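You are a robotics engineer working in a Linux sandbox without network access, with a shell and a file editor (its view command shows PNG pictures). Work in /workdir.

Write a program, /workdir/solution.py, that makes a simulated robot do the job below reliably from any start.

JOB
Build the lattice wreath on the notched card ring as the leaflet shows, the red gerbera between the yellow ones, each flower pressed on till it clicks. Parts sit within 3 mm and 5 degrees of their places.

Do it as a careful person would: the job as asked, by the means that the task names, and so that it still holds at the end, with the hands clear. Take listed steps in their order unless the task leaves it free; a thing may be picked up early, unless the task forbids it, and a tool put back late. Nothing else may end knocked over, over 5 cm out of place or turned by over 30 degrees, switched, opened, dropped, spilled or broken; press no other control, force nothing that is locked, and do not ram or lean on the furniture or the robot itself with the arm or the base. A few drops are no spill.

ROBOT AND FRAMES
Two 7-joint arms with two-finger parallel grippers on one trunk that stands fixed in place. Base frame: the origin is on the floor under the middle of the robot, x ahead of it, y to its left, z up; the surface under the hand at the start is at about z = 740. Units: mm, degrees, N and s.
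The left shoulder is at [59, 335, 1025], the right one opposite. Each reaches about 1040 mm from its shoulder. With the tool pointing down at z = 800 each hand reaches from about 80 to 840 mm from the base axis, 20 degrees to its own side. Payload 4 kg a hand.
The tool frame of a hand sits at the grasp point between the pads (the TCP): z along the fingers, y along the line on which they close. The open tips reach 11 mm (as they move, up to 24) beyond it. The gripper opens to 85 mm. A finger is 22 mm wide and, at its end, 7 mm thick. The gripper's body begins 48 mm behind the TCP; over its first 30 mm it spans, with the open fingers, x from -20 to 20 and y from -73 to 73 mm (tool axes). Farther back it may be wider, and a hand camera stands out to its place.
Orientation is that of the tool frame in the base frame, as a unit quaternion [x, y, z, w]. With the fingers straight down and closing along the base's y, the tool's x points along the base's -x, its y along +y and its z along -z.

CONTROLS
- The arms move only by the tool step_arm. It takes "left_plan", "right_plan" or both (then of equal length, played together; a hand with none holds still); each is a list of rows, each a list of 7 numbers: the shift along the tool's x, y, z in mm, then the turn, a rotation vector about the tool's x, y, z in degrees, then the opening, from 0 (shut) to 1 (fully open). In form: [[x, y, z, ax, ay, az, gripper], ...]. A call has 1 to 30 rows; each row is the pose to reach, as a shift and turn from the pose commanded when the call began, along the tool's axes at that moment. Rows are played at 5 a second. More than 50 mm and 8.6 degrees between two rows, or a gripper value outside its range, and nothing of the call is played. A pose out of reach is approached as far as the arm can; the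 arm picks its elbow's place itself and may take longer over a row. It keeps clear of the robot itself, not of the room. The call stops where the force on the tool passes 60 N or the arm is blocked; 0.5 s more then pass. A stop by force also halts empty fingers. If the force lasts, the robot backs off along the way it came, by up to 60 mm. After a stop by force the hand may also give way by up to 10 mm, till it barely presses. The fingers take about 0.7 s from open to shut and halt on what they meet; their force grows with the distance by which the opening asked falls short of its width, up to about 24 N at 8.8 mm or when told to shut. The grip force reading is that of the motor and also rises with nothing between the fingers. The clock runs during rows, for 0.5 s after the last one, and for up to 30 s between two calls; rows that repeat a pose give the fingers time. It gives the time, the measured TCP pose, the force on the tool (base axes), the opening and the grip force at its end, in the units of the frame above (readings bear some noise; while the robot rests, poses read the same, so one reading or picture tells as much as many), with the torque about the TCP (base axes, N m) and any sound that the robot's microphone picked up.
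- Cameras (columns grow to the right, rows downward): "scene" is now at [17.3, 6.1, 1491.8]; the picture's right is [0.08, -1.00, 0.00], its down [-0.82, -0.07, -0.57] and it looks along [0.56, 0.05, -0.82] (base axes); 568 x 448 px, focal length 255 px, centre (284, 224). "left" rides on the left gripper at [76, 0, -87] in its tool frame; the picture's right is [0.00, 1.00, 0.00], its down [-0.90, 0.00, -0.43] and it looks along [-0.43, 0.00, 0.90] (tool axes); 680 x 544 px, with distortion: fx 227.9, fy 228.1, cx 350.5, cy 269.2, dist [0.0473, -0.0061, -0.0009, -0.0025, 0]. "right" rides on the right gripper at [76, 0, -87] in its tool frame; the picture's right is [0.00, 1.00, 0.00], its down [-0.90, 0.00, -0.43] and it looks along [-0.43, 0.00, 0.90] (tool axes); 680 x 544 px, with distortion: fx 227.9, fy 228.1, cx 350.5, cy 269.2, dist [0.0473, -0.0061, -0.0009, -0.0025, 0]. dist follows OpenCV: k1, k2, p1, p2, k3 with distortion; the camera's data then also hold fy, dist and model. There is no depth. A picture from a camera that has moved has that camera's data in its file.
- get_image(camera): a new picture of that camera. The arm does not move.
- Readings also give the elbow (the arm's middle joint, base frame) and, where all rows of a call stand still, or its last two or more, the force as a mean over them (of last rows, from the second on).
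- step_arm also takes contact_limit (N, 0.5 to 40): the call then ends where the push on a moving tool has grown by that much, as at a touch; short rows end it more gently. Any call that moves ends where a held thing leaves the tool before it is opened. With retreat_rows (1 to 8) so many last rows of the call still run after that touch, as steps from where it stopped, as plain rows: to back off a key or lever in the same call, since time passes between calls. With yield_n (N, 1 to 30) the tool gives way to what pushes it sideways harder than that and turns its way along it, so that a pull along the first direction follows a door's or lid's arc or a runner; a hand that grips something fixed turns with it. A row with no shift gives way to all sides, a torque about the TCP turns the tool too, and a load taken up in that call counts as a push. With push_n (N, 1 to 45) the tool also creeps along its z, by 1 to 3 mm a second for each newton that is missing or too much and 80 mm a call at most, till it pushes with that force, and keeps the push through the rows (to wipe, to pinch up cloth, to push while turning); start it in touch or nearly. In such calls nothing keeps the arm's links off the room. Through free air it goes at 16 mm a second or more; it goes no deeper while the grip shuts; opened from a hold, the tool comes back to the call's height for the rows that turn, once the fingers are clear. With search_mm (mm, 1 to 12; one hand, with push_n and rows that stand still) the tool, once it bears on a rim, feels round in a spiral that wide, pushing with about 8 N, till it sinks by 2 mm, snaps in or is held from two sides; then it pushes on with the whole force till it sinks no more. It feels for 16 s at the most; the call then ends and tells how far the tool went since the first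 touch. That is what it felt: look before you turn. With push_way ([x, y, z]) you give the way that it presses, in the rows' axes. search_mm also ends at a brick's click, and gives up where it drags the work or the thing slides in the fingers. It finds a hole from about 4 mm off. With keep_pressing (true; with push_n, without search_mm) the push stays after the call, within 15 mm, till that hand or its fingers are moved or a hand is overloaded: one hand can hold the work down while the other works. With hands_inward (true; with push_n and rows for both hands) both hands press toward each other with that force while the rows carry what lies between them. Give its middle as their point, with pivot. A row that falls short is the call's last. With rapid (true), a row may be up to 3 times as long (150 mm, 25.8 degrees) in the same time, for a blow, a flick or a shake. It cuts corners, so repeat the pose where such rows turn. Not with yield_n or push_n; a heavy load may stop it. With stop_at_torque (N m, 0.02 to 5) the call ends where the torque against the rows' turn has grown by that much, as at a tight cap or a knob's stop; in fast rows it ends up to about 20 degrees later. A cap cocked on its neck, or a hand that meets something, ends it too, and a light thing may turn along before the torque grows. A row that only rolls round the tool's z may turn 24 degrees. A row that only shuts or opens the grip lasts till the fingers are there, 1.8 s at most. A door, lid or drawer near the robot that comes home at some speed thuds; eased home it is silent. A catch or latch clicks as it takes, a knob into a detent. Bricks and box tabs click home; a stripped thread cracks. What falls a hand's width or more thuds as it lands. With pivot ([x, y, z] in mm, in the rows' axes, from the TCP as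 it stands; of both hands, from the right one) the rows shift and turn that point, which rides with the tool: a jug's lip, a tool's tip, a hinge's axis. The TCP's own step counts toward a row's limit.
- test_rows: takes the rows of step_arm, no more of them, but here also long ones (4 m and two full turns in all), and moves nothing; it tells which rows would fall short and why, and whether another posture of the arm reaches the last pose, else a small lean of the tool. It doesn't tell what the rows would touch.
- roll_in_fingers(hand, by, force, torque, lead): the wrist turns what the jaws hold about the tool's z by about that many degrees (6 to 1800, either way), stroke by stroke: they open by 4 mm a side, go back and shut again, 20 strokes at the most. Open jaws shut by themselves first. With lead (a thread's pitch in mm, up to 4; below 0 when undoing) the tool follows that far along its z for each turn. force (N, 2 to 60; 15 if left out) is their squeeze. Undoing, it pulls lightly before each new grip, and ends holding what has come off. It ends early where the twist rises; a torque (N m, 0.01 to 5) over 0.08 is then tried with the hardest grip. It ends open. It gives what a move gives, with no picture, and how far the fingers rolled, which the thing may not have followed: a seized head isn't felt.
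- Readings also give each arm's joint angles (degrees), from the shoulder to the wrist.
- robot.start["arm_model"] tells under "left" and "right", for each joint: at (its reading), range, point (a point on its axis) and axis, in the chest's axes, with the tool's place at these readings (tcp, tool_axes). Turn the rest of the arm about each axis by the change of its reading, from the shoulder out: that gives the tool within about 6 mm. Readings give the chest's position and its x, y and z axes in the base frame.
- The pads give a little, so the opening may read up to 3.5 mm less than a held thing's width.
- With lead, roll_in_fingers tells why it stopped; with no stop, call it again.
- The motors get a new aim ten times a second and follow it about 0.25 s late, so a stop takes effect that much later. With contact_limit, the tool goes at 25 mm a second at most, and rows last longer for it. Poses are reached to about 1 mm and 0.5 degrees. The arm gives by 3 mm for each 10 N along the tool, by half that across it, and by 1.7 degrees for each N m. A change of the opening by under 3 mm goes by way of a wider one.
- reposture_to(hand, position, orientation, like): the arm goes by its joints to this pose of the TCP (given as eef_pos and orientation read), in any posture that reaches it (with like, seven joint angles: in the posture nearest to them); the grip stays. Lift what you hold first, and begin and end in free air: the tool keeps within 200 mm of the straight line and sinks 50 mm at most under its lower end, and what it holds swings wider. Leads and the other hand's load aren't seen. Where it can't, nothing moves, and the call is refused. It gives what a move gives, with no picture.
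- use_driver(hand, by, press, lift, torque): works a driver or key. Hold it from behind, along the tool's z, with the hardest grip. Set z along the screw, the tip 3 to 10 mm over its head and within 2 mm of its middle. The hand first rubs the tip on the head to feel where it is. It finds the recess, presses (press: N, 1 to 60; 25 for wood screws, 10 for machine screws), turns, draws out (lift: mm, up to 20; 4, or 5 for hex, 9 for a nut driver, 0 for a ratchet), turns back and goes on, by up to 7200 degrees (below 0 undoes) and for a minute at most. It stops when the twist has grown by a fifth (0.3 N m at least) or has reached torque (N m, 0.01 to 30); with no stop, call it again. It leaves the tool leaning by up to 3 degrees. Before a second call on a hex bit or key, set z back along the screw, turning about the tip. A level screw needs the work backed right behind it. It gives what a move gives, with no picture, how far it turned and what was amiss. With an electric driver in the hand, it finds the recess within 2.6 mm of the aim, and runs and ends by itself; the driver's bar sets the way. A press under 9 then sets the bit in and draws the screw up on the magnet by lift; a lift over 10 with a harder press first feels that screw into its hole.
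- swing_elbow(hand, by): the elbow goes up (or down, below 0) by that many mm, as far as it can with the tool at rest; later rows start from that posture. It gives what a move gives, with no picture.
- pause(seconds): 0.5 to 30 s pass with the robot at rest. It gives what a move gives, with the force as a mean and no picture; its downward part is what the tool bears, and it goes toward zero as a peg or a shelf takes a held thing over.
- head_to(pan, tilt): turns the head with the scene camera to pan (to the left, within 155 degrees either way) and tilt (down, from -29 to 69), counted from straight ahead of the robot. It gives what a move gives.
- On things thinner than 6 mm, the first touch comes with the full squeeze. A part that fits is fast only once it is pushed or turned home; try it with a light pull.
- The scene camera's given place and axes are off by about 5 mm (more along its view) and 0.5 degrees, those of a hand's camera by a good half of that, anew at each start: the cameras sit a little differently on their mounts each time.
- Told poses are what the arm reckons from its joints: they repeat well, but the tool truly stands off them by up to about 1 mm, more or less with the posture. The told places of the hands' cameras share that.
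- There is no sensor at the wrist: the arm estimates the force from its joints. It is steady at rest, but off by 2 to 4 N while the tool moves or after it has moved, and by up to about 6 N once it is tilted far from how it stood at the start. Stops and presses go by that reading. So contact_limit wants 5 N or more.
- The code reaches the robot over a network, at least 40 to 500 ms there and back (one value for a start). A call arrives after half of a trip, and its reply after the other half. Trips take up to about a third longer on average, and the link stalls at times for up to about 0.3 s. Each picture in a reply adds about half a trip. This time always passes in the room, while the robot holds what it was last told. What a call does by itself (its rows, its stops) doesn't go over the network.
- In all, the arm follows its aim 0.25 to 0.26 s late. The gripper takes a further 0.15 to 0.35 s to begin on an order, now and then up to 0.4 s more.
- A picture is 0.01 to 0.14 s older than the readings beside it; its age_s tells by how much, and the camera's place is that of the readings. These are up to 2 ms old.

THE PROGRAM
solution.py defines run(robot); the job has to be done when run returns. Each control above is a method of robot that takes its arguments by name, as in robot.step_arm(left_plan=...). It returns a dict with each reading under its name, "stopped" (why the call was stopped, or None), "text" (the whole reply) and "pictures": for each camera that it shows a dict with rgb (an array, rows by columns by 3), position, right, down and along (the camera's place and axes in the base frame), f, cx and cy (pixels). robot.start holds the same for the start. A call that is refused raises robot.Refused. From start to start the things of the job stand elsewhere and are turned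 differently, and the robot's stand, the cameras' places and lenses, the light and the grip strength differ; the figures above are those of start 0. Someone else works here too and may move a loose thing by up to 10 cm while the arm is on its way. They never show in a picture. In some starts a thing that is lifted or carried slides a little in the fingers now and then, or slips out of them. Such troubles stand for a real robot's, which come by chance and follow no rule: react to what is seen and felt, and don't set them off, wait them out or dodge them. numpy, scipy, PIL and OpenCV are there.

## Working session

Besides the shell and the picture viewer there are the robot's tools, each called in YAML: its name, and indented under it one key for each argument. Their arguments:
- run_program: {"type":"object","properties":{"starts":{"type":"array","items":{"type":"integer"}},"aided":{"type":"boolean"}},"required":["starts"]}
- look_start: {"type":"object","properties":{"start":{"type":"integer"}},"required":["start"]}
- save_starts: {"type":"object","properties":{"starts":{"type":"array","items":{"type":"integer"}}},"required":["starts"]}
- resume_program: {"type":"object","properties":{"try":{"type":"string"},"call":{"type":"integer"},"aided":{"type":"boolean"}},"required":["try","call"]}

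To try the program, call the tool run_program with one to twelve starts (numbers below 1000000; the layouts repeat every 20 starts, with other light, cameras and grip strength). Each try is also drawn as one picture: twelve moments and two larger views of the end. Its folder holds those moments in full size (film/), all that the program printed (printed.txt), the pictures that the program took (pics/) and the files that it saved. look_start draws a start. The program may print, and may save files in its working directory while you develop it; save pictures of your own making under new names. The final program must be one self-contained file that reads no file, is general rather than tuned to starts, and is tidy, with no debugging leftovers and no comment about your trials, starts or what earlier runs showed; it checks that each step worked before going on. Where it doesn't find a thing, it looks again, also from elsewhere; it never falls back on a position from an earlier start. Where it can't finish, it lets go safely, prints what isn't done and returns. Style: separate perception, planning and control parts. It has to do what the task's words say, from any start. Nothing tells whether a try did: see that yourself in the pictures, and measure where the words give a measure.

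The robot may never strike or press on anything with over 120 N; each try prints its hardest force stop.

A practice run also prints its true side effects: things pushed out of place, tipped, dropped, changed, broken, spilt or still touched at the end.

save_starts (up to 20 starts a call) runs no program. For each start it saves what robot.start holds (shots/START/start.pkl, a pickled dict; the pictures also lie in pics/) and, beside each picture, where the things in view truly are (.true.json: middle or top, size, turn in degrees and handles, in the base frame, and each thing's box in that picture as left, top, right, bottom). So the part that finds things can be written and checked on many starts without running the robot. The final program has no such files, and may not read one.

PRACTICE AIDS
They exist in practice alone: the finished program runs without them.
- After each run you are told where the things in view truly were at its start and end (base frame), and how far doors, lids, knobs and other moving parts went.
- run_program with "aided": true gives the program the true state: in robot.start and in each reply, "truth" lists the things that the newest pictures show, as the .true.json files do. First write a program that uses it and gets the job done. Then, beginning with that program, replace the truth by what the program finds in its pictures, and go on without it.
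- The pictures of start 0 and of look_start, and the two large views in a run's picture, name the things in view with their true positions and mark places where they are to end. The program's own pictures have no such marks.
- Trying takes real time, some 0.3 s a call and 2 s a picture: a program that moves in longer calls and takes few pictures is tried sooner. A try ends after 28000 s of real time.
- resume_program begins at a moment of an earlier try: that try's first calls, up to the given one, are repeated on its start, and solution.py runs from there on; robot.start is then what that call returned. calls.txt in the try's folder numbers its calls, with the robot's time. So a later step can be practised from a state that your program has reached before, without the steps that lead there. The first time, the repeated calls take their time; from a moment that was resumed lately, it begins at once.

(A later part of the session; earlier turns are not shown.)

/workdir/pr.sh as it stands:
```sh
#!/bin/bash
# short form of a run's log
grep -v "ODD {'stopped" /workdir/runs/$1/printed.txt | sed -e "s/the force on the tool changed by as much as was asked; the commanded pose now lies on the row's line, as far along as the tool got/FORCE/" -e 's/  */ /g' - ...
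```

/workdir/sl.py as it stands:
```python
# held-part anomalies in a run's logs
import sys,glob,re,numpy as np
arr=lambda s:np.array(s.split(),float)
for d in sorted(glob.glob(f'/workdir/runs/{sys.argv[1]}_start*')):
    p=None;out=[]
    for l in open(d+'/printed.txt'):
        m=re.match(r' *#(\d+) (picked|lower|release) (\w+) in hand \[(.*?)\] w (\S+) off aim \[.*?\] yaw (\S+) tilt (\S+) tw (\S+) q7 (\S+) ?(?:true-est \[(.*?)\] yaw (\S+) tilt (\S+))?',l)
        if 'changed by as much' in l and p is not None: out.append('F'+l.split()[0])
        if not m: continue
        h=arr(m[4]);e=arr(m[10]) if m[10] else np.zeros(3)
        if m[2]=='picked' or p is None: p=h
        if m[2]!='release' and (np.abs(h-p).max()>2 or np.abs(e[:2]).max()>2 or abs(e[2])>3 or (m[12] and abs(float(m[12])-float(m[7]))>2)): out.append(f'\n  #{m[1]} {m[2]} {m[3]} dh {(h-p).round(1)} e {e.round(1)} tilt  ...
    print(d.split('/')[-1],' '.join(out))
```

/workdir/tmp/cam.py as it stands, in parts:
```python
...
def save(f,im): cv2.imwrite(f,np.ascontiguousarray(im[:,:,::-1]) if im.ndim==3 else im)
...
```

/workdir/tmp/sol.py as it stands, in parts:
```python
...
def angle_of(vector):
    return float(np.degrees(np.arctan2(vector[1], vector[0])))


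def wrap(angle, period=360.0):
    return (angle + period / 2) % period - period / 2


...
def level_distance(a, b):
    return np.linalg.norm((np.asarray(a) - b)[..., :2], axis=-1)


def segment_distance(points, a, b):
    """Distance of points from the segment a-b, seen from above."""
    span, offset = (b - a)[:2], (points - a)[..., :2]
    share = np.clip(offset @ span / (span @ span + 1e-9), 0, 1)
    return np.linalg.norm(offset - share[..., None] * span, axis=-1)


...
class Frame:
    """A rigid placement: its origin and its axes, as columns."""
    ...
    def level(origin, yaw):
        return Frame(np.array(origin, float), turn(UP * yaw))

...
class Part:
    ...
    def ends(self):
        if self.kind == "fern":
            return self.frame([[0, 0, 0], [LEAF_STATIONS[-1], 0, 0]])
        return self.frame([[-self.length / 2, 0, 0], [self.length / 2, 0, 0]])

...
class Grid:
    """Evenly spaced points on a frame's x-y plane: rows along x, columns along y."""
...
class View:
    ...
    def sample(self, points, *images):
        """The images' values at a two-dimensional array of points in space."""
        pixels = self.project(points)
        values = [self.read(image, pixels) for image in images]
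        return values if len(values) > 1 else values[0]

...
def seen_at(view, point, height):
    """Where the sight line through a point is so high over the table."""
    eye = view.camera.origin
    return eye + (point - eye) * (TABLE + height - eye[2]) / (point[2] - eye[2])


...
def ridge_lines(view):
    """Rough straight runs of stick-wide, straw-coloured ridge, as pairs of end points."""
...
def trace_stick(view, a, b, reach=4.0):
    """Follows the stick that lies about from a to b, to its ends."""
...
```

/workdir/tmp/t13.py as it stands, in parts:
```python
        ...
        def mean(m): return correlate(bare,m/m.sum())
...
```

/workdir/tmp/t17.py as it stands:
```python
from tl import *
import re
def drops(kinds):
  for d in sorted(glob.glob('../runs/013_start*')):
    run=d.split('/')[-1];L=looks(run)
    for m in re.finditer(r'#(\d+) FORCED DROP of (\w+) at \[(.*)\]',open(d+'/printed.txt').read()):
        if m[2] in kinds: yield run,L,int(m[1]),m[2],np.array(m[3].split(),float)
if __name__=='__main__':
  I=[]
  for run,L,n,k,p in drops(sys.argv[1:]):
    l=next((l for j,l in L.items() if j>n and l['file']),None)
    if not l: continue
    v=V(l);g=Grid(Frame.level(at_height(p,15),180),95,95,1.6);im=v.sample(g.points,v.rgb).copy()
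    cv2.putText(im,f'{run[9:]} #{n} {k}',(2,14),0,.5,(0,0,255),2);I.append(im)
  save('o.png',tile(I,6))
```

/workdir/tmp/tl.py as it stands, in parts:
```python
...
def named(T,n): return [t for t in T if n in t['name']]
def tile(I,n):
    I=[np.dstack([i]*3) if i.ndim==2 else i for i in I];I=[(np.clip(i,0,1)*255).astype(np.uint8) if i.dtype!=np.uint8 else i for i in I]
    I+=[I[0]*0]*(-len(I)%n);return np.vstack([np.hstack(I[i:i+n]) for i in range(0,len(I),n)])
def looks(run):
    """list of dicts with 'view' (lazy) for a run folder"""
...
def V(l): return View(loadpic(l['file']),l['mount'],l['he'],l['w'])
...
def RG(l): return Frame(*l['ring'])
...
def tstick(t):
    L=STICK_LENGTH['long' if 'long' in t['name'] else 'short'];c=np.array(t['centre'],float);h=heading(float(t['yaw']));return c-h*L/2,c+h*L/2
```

```bash
cd /workdir; ./pr.sh 014_start23 | grep -v "swing\|ODD" | sed 's/the commanded pose is now the measured one//' | awk '/^#107|^#233|^#390/{p=1} /^#133|^#281|^#442/{p=0} p' | cut -c1-180
```

```text
#107 t=180.0 done a short stick; ring [444.41 -24.82] 0.80 true-est [ 0.59 -0.18 0. ] yaw -89.0 tilt 0
 #111 seen right short [ 475.69 -424.07 761.78] yaw 0.7 tilt 1.9 L 218.7 true-est [-3.69 -1.93 -4.78] yaw 1.0 tilt 0
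Trouble with a short stick: the fingers closed to 0 mm, not 7
 #121 seen right short [ 477.67 -421.12 760.3 ] yaw 1.2 tilt 4.2 L 218.5 true-est [-4.67 -2.88 -3.3 ] yaw 1.0 tilt 61
 #125 picked short in hand [-20.57 -0. 17.74] w 7.6 off aim [0.38 0.01 0.17] yaw 1.1 tilt 4.2 tw 168 q7 11.3 true-est [-4.57 -0.85 -2.51] yaw 1.0 tilt 65
 #128 lower short in hand [-24.11 0. 17.47] w 7.6 off aim [ 0.31 -0.08 0.13] yaw 90.7 tilt 0.2 tw 136 q7 26.1 true-est [-0.22 -1.43 -2.69] yaw 91.0 tilt 65
 #129 release short in hand [-24.11 0. 17.47] w 7.6 off aim [-0.14 -0.02 0.66] yaw 90.7 tilt 0.2 tw 136 q7 25.0 true-est [ 0.48 -1.32 -0.42] yaw 91.0 tilt 64
#233 t=370.9 done a short stick; ring [443.73 -24.32] 1.51 true-est [ 1.27 -0.68 0. ] yaw -89.0 tilt 0
 #240 plait [486.14 344.41 740. ] yaw 2.9 tilt 0.0 true-est [0.86 0.59 0. ] yaw -87.0 tilt 0 off seat 374.7
 #244 picked plait in hand [ -0.36 130.1 25.2 ] w 33.1 off aim [0.33 0.46 0.14] yaw 2.9 tilt 0.0 tw 212 q7 -27.6 true-est [ 0.76 0.29 -0.1 ] yaw -87.0 tilt 0
 #247 stopped in row 8 (left hand): the held thing left the tool;  None [([375.0, 296.8, 839.4], 0.0)]
Trouble with the plait: it slipped out of the fingers
 #254 plait [479.31 341.04 740. ] yaw 5.0 tilt 0.0 true-est [ 0.69 -0.04 0. ] yaw -85.0 tilt 0 off seat 375.9
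 #258 stopped in row 4 (left hand): the held thing left the tool;  None [([379.8, 424.8, 791.3], 0.0)]
Trouble with the plait: it slipped out of the fingers
 #264 plait [478.44 340.91 740. ] yaw 4.4 tilt 0.0 true-est [0.56 0.09 0. ] yaw -86.0 tilt 0 off seat 374.3
 #268 picked plait in hand [ -0.02 130.24 25.56] w 33.1 off aim [0.38 0.2 0.56] yaw 4.3 tilt 0.2 tw 214 q7 -16.8 true-est [-0.01 0.92 -0.37] yaw -86.0 tilt 0
 #273 align n 5 off [0.77 0.64 0.46 0.64 0.45] tilt 0.53 miss 0.26
 #273 lower plait in hand [ 0.75 129.66 25.38] w 33.1 off aim [ 0.27 0.27 -0.2 ] yaw 1.5 tilt 0.5 tw 270 q7 -77.0 true-est [ 0.09 0.05 -0.06] yaw -88.0 tilt 0
 #274 release plait in hand [ 0.75 129.66 25.38] w 33.1 off aim [-0.47 0.16 -0.28] yaw 1.5 tilt 0.1 tw 269 q7 -75.3 true-est [ 0.37 -0.44 -0.23] yaw -88.0 tilt 0
 #281 plait [442.74 -25.27 760.01] yaw 1.7 tilt 0.7 true-est [ 1.21 0.21 -0.01] yaw -88.0 tilt 0 off seat 2.1
#390 t=635.4 done a red flower; ring [442.7 -25.79] 1.76 true-est [1.3 0.79 0. ] yaw -89.0 tilt 0
 #394 seen left yellow [508.13 287.75 740. ] yaw 0.0 tilt 0.0 L 0.0 
 #399 picked yellow in hand [ 6.1 -1.28 27.88] w 54.7 off aim [-0.02 0.04 0.35] yaw -89.8 tilt 0.1 tw 96 q7 76.0 
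Trouble with a yellow flower: it doesn't show between the fingers
 #402 lower yellow in hand [ 6.1 -1.28 27.88] w 54.7 off aim [-0.16 0.04 0.02] yaw -90.0 tilt 0.2 tw 96 q7 76.6 
 #403 release yellow in hand [ 6.1 -1.28 27.88] w 54.7 off aim [-0.13 0.05 -0.56] yaw -89.8 tilt 0.2 tw 96 q7 77.1 
 #411 seen left yellow [511.01 286.35 740. ] yaw 0.0 tilt 0.0 L 0.0 
 #416 picked yellow in hand [ 3.95 0.02 28.09] w 54.7 off aim [-0.02 -0.21 -0.14] yaw -75.0 tilt 0.1 tw 111 q7 65.6 
 #419 lower yellow in hand [ 4.29 -1.12 28.36] w 54.7 off aim [ 0.33 0.25 -0.19] yaw 39.9 tilt 0.2 tw 271 q7 -77.0 
 #420 stopped in row 6 (left hand): FORCE None [([464.1, -157.0, 813.3], 54.7)]
 #420 lower yellow in hand [ 4.29 -1.12 28.36] w 54.7 off aim [0. 0. 0.] yaw 39.9 tilt 0.2 tw 270 q7 -76.8 
Trouble with a yellow flower: it didn't click
 #422 lower yellow in hand [ 4.29 -1.12 28.36] w 54.7 off aim [0. 0. 0.] yaw -74.6 tilt 0.4 tw 112 q7 64.9 
 #423 release yellow in hand [ 4.29 -1.12 28.36] w 54.7 off aim [ 0.69 -0.15 0.44] yaw -75.0 tilt 0.4 tw 111 q7 64.8 
 #431 seen left yellow [512.51 281.84 740. ] yaw 0.0 tilt 0.0 L 0.0 
 #436 picked yellow in hand [ 0.42 -0.16 27.99] w 54.4 off aim [0.06 0.05 0.2 ] yaw -89.8 tilt 0.1 tw 97 q7 77.6 
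 #439 lower yellow in hand [ 1.08 -0.34 28.5 ] w 54.0 off aim [-0.11 0.22 -0.22] yaw 40.3 tilt 0.3 tw 271 q7 -77.2 
 #440 None snap [([466.5, -155.2, 810.9], 54.0)]
 #440 release yellow in hand [ 1.08 -0.34 28.5 ] w 54.0 off aim [ 0.63 -0.14 5.38] yaw 40.3 tilt 0.4 tw 271 q7 -76.1 
```

```bash
cd /workdir; python3 sl.py 014 | cut -c1-200 | head -30; sed -n '255,261p;321,326p' runs/014_start31/calls.txt | cut -c1-260; sed -n '358,363p' runs/014_start22/calls.txt | cut -c1-260; cd tmp;  export OMP_NUM_THREADS=1; cat > t20.py <<'E'
from tl import *
I=[]
for run,ns in (('014_start31',(258,324,335)),('014_start22',(361,372)),('014_start29',(268,)),('014_start23',(398,401,415,418,435,438))):
    L=looks(run)
    for n in ns:
        l=L[min(L,key=lambda j:abs(j-n))];v=V(l);im=cv2.resize(v.rgb[200:400,250:450],None,fx=2,fy=2,interpolation=cv2.INTER_CUBIC)
        cv2.putText(im,f'{run[9:]} #{l["n"]} w{l["w"]}',(2,14),0,.5,(0,0,255),2);I.append(im)
save('o.png',tile(I,4))
E
python3 t20.py
```

```text
014_start20 F#355 F#370 F#385
014_start21 
  #186 lower short dh [-1.3  0.   0. ] e [ 0.6 -0.2 -3.4] tilt 0.1/1 
  #306 picked fern dh [0. 0. 0.] e [ 1.3  0.1 -2.5] tilt 3.0/0 
  #310 lower fern dh [ 0.7 -0.2  0.5] e [ 0.3  0.2 -2.7] tilt 0.2/3 F#360 F#375 F#390
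014_start22 
  #239 picked short dh [0. 0. 0.] e [-0.2 -0.5 -3.3] tilt 1.1/2 
  #242 lower short dh [-1.9  0.  -0.5] e [ 1.6 -0.4 -3.7] tilt 0.2/2 F#243 
  #246 lower short dh [-0.9  0.  -0.2] e [ 0.2 -0.1 -4.6] tilt 0.3/2 
  #288 picked fern dh [0. 0. 0.] e [ 0.1  0.3 -2.4] tilt 3.0/0 
  #291 lower fern dh [ 0.1 -0.   0.1] e [-0.5  0.1 -2.7] tilt 0.2/3 
  #310 lower fern dh [-0.2 -0.  -0.2] e [-2.6  2.  -0. ] tilt 0.2/0 
  #335 lower fern dh [ 0.2 -0.2  0.1] e [ 1.   2.9 -1.6] tilt 0.3/2 
  #373 picked fern dh [0. 0. 0.] e [-0.1  0.5 -0.5] tilt 6.9/1 
  #376 lower fern dh [0.4 0.2 0.3] e [-0.3 -0.9 -0.7] tilt 0.2/6 
  #409 lower red dh [-4.   0.4 -3.5] e [0. 0. 0.] tilt 0.3/None F#410 
  #413 lower red dh [-8.4  0.5  1.2] e [0. 0. 0.] tilt 0.3/None F#429 F#444 F#459
014_start23 
  #51 picked long dh [0. 0. 0.] e [2.3 0.2 1.6] tilt 1.4/0 
  #54 lower long dh [ 2.6  0.  -0.1] e [-0.2 -0.4  1.6] tilt 0.2/1 
  #102 lower short dh [-0.1  0.   0. ] e [ 0.1 -0.4 -3. ] tilt 0.2/1 
  #125 picked short dh [0. 0. 0.] e [-4.6 -0.8 -2.5] tilt 4.2/65 
  #128 lower short dh [-3.5  0.  -0.3] e [-0.2 -1.4 -2.7] tilt 0.2/65 
  #189 picked short dh [0. 0. 0.] e [-2.  -0.2 -0.7] tilt 0.5/1 
  #192 lower short dh [-2.1  0.   0. ] e [-0.7  0.3 -0.3] tilt 0.3/1 F#420 
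  #454 lower white dh [ 2.3 -0.3  1.8] e [0. 0. 0.] tilt 0.3/None F#455 F#470
014_start24 
  #248 picked fern dh [0. 0. 0.] e [-0.3  0.2 -3.2] tilt 3.0/0 
  #251 lower fern dh [-0.6  0.  -0.4] e [ 0.   0.3 -2.6] tilt 0.4/3 F#368 F#389
014_start25 F#367 F#382
255 364.3 s step_arm
256 365.9 s step_arm
257 367.1 s step_arm
258 367.1 s get_image
259 368.6 s step_arm
260 374.1 s step_arm
261 375.3 s step_arm
321 458.0 s step_arm
322 459.6 s step_arm
323 460.8 s step_arm
324 460.8 s get_image
325 462.3 s step_arm
326 466.3 s step_arm
358 530.4 s step_arm
359 531.9 s step_arm
360 533.3 s step_arm
361 533.4 s get_image
362 534.9 s step_arm
363 537.0 s step_arm
```

View /workdir/tmp/o.png

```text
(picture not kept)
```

```bash
cd /workdir
python3 sl.py 014 | cut -c1-130 | tail -n +31 | grep -v "picked" | head -30; ./pr.sh 014_start22 | grep -E "#(40[0-9]|41[0-6]) " | cut -c1-170; cd tmp;  export OMP_NUM_THREADS=1; cat > t20.py <<'E'
from tl import *
I=[]
for a in sys.argv[1:]:
    run,ns=a.split(':');L=looks(run)
    for n in map(int,ns.split(',')):
        l=L[min(L,key=lambda j:abs(j-n))];v=V(l);im=cv2.resize(v.rgb[220:380,270:430],None,fx=2,fy=2,interpolation=cv2.INTER_CUBIC)
        cv2.putText(im,f'{run[9:]} #{l["n"]} w{l["w"]}',(2,14),0,.5,(0,0,255),2);I.append(im)
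save('o.png',tile(I,5))
E
python3 t20.py 014_start22:405,408,412 014_start23:450,453
```

```text
014_start26 F#116 
  #184 lower short dh [0.1 0.  0. ] e [-0.6  0.2 -1.4] tilt 0.1/44 F#404
014_start27 F#117 
  #132 lower long dh [-2.8  0.   0. ] e [-0.6  0.2 -3.3] tilt 0.1/0 
  #148 lower long dh [-1.2  0.   0. ] e [-0.4  0.3 -3.9] tilt 0.1/0 F#149 
  #181 lower short dh [-1.1  0.  -0. ] e [-0.2  0.6 -3.9] tilt 0.1/1 F#182 
  #331 lower fern dh [-0.  -0.1 -0. ] e [-0.7  1.1 -1.6] tilt 0.2/3 F#396 F#411
014_start28 
  #183 lower fern dh [0. 0. 0.] e [-2.6  0.9 -1.5] tilt 0.1/1 
  #198 lower short dh [-12.5   0.    0.2] e [12.7  0.  -2.6] tilt 0.0/1 F#199 
  #202 lower short dh [-2.6  0.   0. ] e [ 2.   0.3 -2.6] tilt 0.2/1 F#203 
  #226 lower fern dh [0. 0. 0.] e [-0.1 -0.3  0.2] tilt 0.3/5 
  #337 lower fern dh [-0.4 -0.1 -0.3] e [-0.5 -0.2 -2.3] tilt 0.2/4 F#415 F#447
014_start29 
  #131 lower long dh [0.5 0.  0. ] e [ 0.1 -0.4 -3.1] tilt 0.2/1 F#340 F#371 F#386
014_start30 F#401 F#416
014_start31 
  #82 lower long dh [-0.5  0.   0. ] e [-0.4  0.3 -3.1] tilt 0.1/2 F#392 F#408 F#425
 #401 seen left red [711.7 385.59 740. ] yaw 0.0 tilt 0.0 L 0.0 
 #406 picked red in hand [-0.62 -0.1 28.28] w 54.4 off aim [0.65 0.1 0.26] yaw -74.9 tilt 0.1 tw 101 q7 82.5 
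 #409 lower red in hand [-4.59 0.29 24.76] w 54.1 off aim [-0.03 0.01 0.22] yaw -164.0 tilt 0.3 tw 48 q7 125.2 
 #410 stopped in row 4 (left hand): FORCE None [([591.0, 6.7, 822.3], 54.1)]
 #413 lower red in hand [-9.06 0.38 29.48] w 54.1 off aim [-0.32 0.3 -0.73] yaw -164.0 tilt 0.3 tw 48 q7 124.9 
 #414 None snap [([586.3, 5.4, 812.3], 54.1)]
 #414 release red in hand [-9.06 0.38 29.48] w 54.1 off aim [-0.08 -0.05 6. ] yaw -163.9 tilt 0.2 tw 48 q7 124.5 
#416 t=609.3 done a red flower; ring [501.63 98.77] 0.90 true-est [ 1.37 -0.77 0. ] yaw -89.0 tilt 0
```

View /workdir/tmp/o.png

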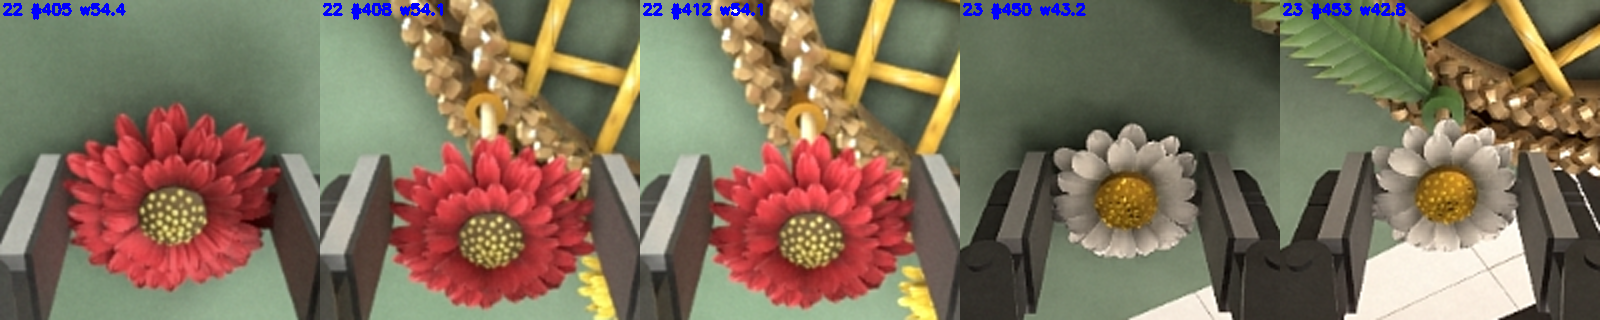

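```bash
cd /workdir/tmp; export OMP_NUM_THREADS=1; cat > t21.py <<'E'
from t17 import *
I=[]
for run,L,n,k,p in drops(['fern']):
    l=next((l for j,l in L.items() if j>n and l['file']),None)
    b=[l for j,l in L.items() if j<n][-1]
    T=[t for t in named(l['truth'],'fern')]
    old=[t['centre'] for j,x in L.items() if n-40<j<n for t in named(x['truth'],'fern')]
    N=[t for t in T if min(np.abs(np.array(t['centre'])-o).max() for o in old)>3] or T
    t=min(N,key=lambda t:level_distance(t['centre'],p))
    v=V(l);g=Grid(Frame.level(np.array(t['centre'],float),180),80,80,1.5);im=v.sample(g.points,v.rgb).copy()
    cv2.putText(im,f'{run[9:]} #{n} z{t["centre"][2]:.0f} t{t["tilt"]}',(2,14),0,.5,(0,0,255),2);I.append(im)
save('o.png',tile(I,7))
E
python3 t21.py
```

```text
(no output)
```

View /workdir/tmp/o.png

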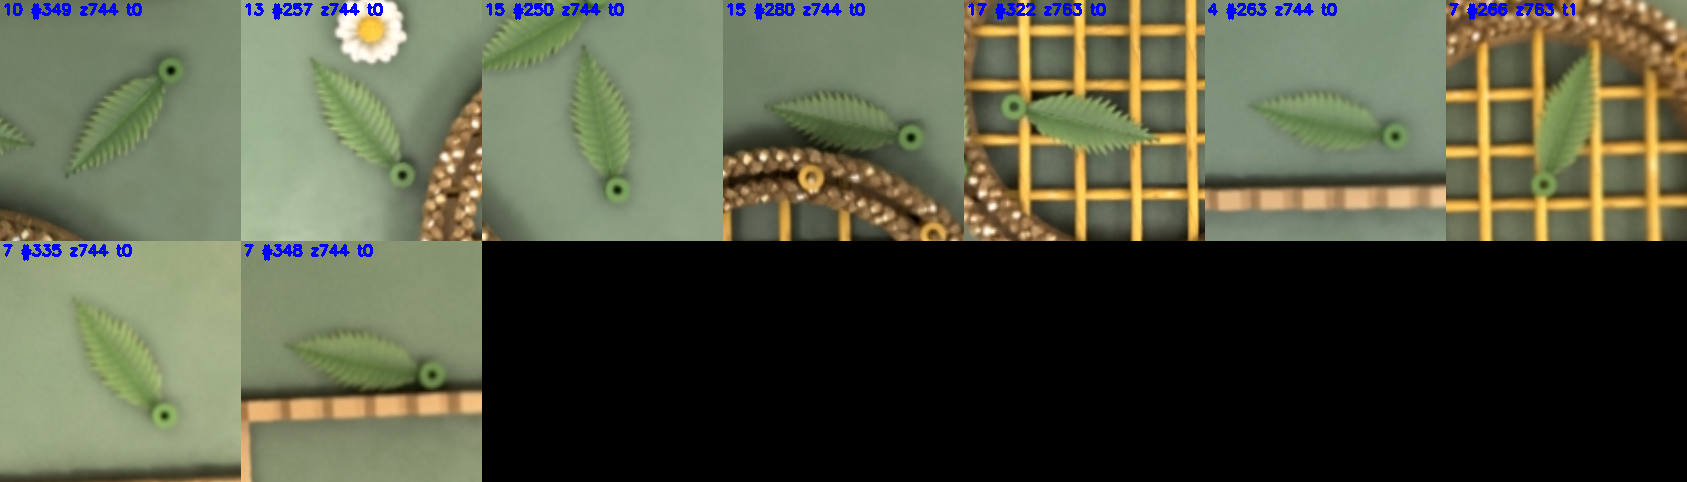

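```bash
cd /workdir; grep -h -B1 "FORCED DROP of \(yel\|red\|whi\)" runs/013_start{13,15,17}/printed.txt | grep -i snap | cut -c1-150; cd tmp; export OMP_NUM_THREADS=1; cat > t22.py <<'E'
from tl import *
for run in sys.argv[1:]:
    L=looks(run);S=[];R=[]
    for l in [l for l in L.values() if l['file'] and l['filled']<10 and l['ring'] and ('overviews' in l['where'] or 'inspect' in l['where'] and 'fetch_stick' in l['where'] and l['n']-2 in L)]:
        v=V(l);T=named(l['truth'],'stick')
        for a,b in ridge_lines(v):
            t=trace_stick(v,a,b)
            if not t or level_distance(*t.ends)<120 or level_distance(t.ends.mean(0),v.camera.origin)>200 or level_distance(t.ends.mean(0),RG(l).origin)<160 or t.ends[:,0].min()<270: continue
            m=t.ends.mean(0);yaw=angle_of(t.ends[1]-t.ends[0])
            true=any(segment_distance(seen_at(v,m,x['centre'][2]-740),*tstick(x))<5 and abs(wrap(x['yaw']-yaw,180))<4 for x in T)
            (S if true else R).append(round(t.yellowness,2))
    print(run,'sticks',len(S),np.sort(S)[:6],np.median(S),'others',len(R),np.sort(R)[::-1][:8],np.median(R))
E
(python3 t22.py 014_start2{0,1,2,3,4,7} 010_start3 > o1.txt & python3 t22.py 014_start{28,29,30,31} 010_start14 009_start19 011_start1 > o2.txt; wait); cat o1.txt o2.txt; cat > t23.py <<'E'
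from tl import *
I=[]
for a in sys.argv[1:]:
    run,ns=a.split(':');L=looks(run)
    for n in map(int,ns.split(',')):
        l=L[min(L,key=lambda j:abs(j-n))];v=V(l);im=v.rgb[:420].copy()
        cv2.putText(im,f'{run[9:]} #{l["n"]}',(2,14),0,.5,(0,0,255),2);I.append(im)
save('o.png',tile(I,min(3,len(I))))
E
python3 t23.py 014_start28:197,201 014_start23:109,111 014_start22:233,235
```

```text
014_start20 sticks 11 [1.02 1.04 1.55 1.56 1.6  1.62] 1.62 others 21 [0.48 0.4  0.32 0.29 0.25 0.24 0.23 0.19] -0.05
014_start21 sticks 75 [1.39 1.5  1.58 1.63 1.65 1.7 ] 1.91 others 29 [0.53 0.51 0.47 0.46 0.45 0.44 0.44 0.44] 0.41
014_start22 sticks 84 [1.08 1.1  1.37 1.46 1.48 1.54] 1.9049999999999998 others 38 [0.65 0.61 0.6  0.59 0.59 0.57 0.57 0.55] 0.455
014_start23 sticks 83 [0.68 0.73 0.78 0.87 0.87 0.89] 1.61 others 3 [0.68 0.52 0.48] 0.52
014_start24 sticks 12 [1.32 1.58 1.6  1.64 1.7  1.73] 1.7349999999999999 others 31 [0.55 0.55 0.54 0.5  0.47 0.46 0.46 0.45] 0.4
014_start27 sticks 9 [1.52 1.53 1.55 1.57 1.85 2.33] 1.85 others 16 [ 0.9   0.72  0.62  0.46  0.14  0.08  0.04 -0.31] -0.36
010_start3 sticks 76 [1.46 1.47 1.78 1.8  2.   2.  ] 2.6 others 16 [0.56 0.49 0.44 0.34 0.31 0.31 0.26 0.18] 0.175
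014_start28 sticks 76 [0.48 0.67 0.86 1.06 1.06 1.19] 1.62 others 23 [0.52 0.51 0.49 0.49 0.48 0.4  0.32 0.26] 0.01
014_start29 sticks 13 [1.52 1.58 1.62 1.69 1.77 1.77] 1.78 others 12 [0.57 0.46 0.44 0.4  0.4  0.39 0.39 0.38] 0.39
014_start30 sticks 100 [1.48 1.51 1.55 1.65 1.66 1.67] 2.33 others 50 [0.79 0.78 0.77 0.74 0.7  0.68 0.67 0.66] 0.445
014_start31 sticks 45 [1.43 1.53 1.56 1.56 1.59 1.66] 1.89 others 20 [0.58 0.57 0.56 0.51 0.47 0.47 0.47 0.47] 0.44
010_start14 sticks 23 [0.76 0.93 1.14 1.18 1.29 1.31] 1.45 others 68 [0.65 0.57 0.56 0.55 0.55 0.55 0.53 0.52] 0.065
009_start19 sticks 92 [1.38 1.41 1.45 1.48 1.48 1.52] 1.6349999999999998 others 10 [0.53 0.47 0.46 0.45 0.45 0.45 0.44 0.43] 0.45
011_start1 sticks 104 [0.77 1.15 1.23 1.42 1.53 1.58] 1.8 others 52 [0.52 0.51 0.48 0.47 0.45 0.44 0.43 0.43] 0.33
```

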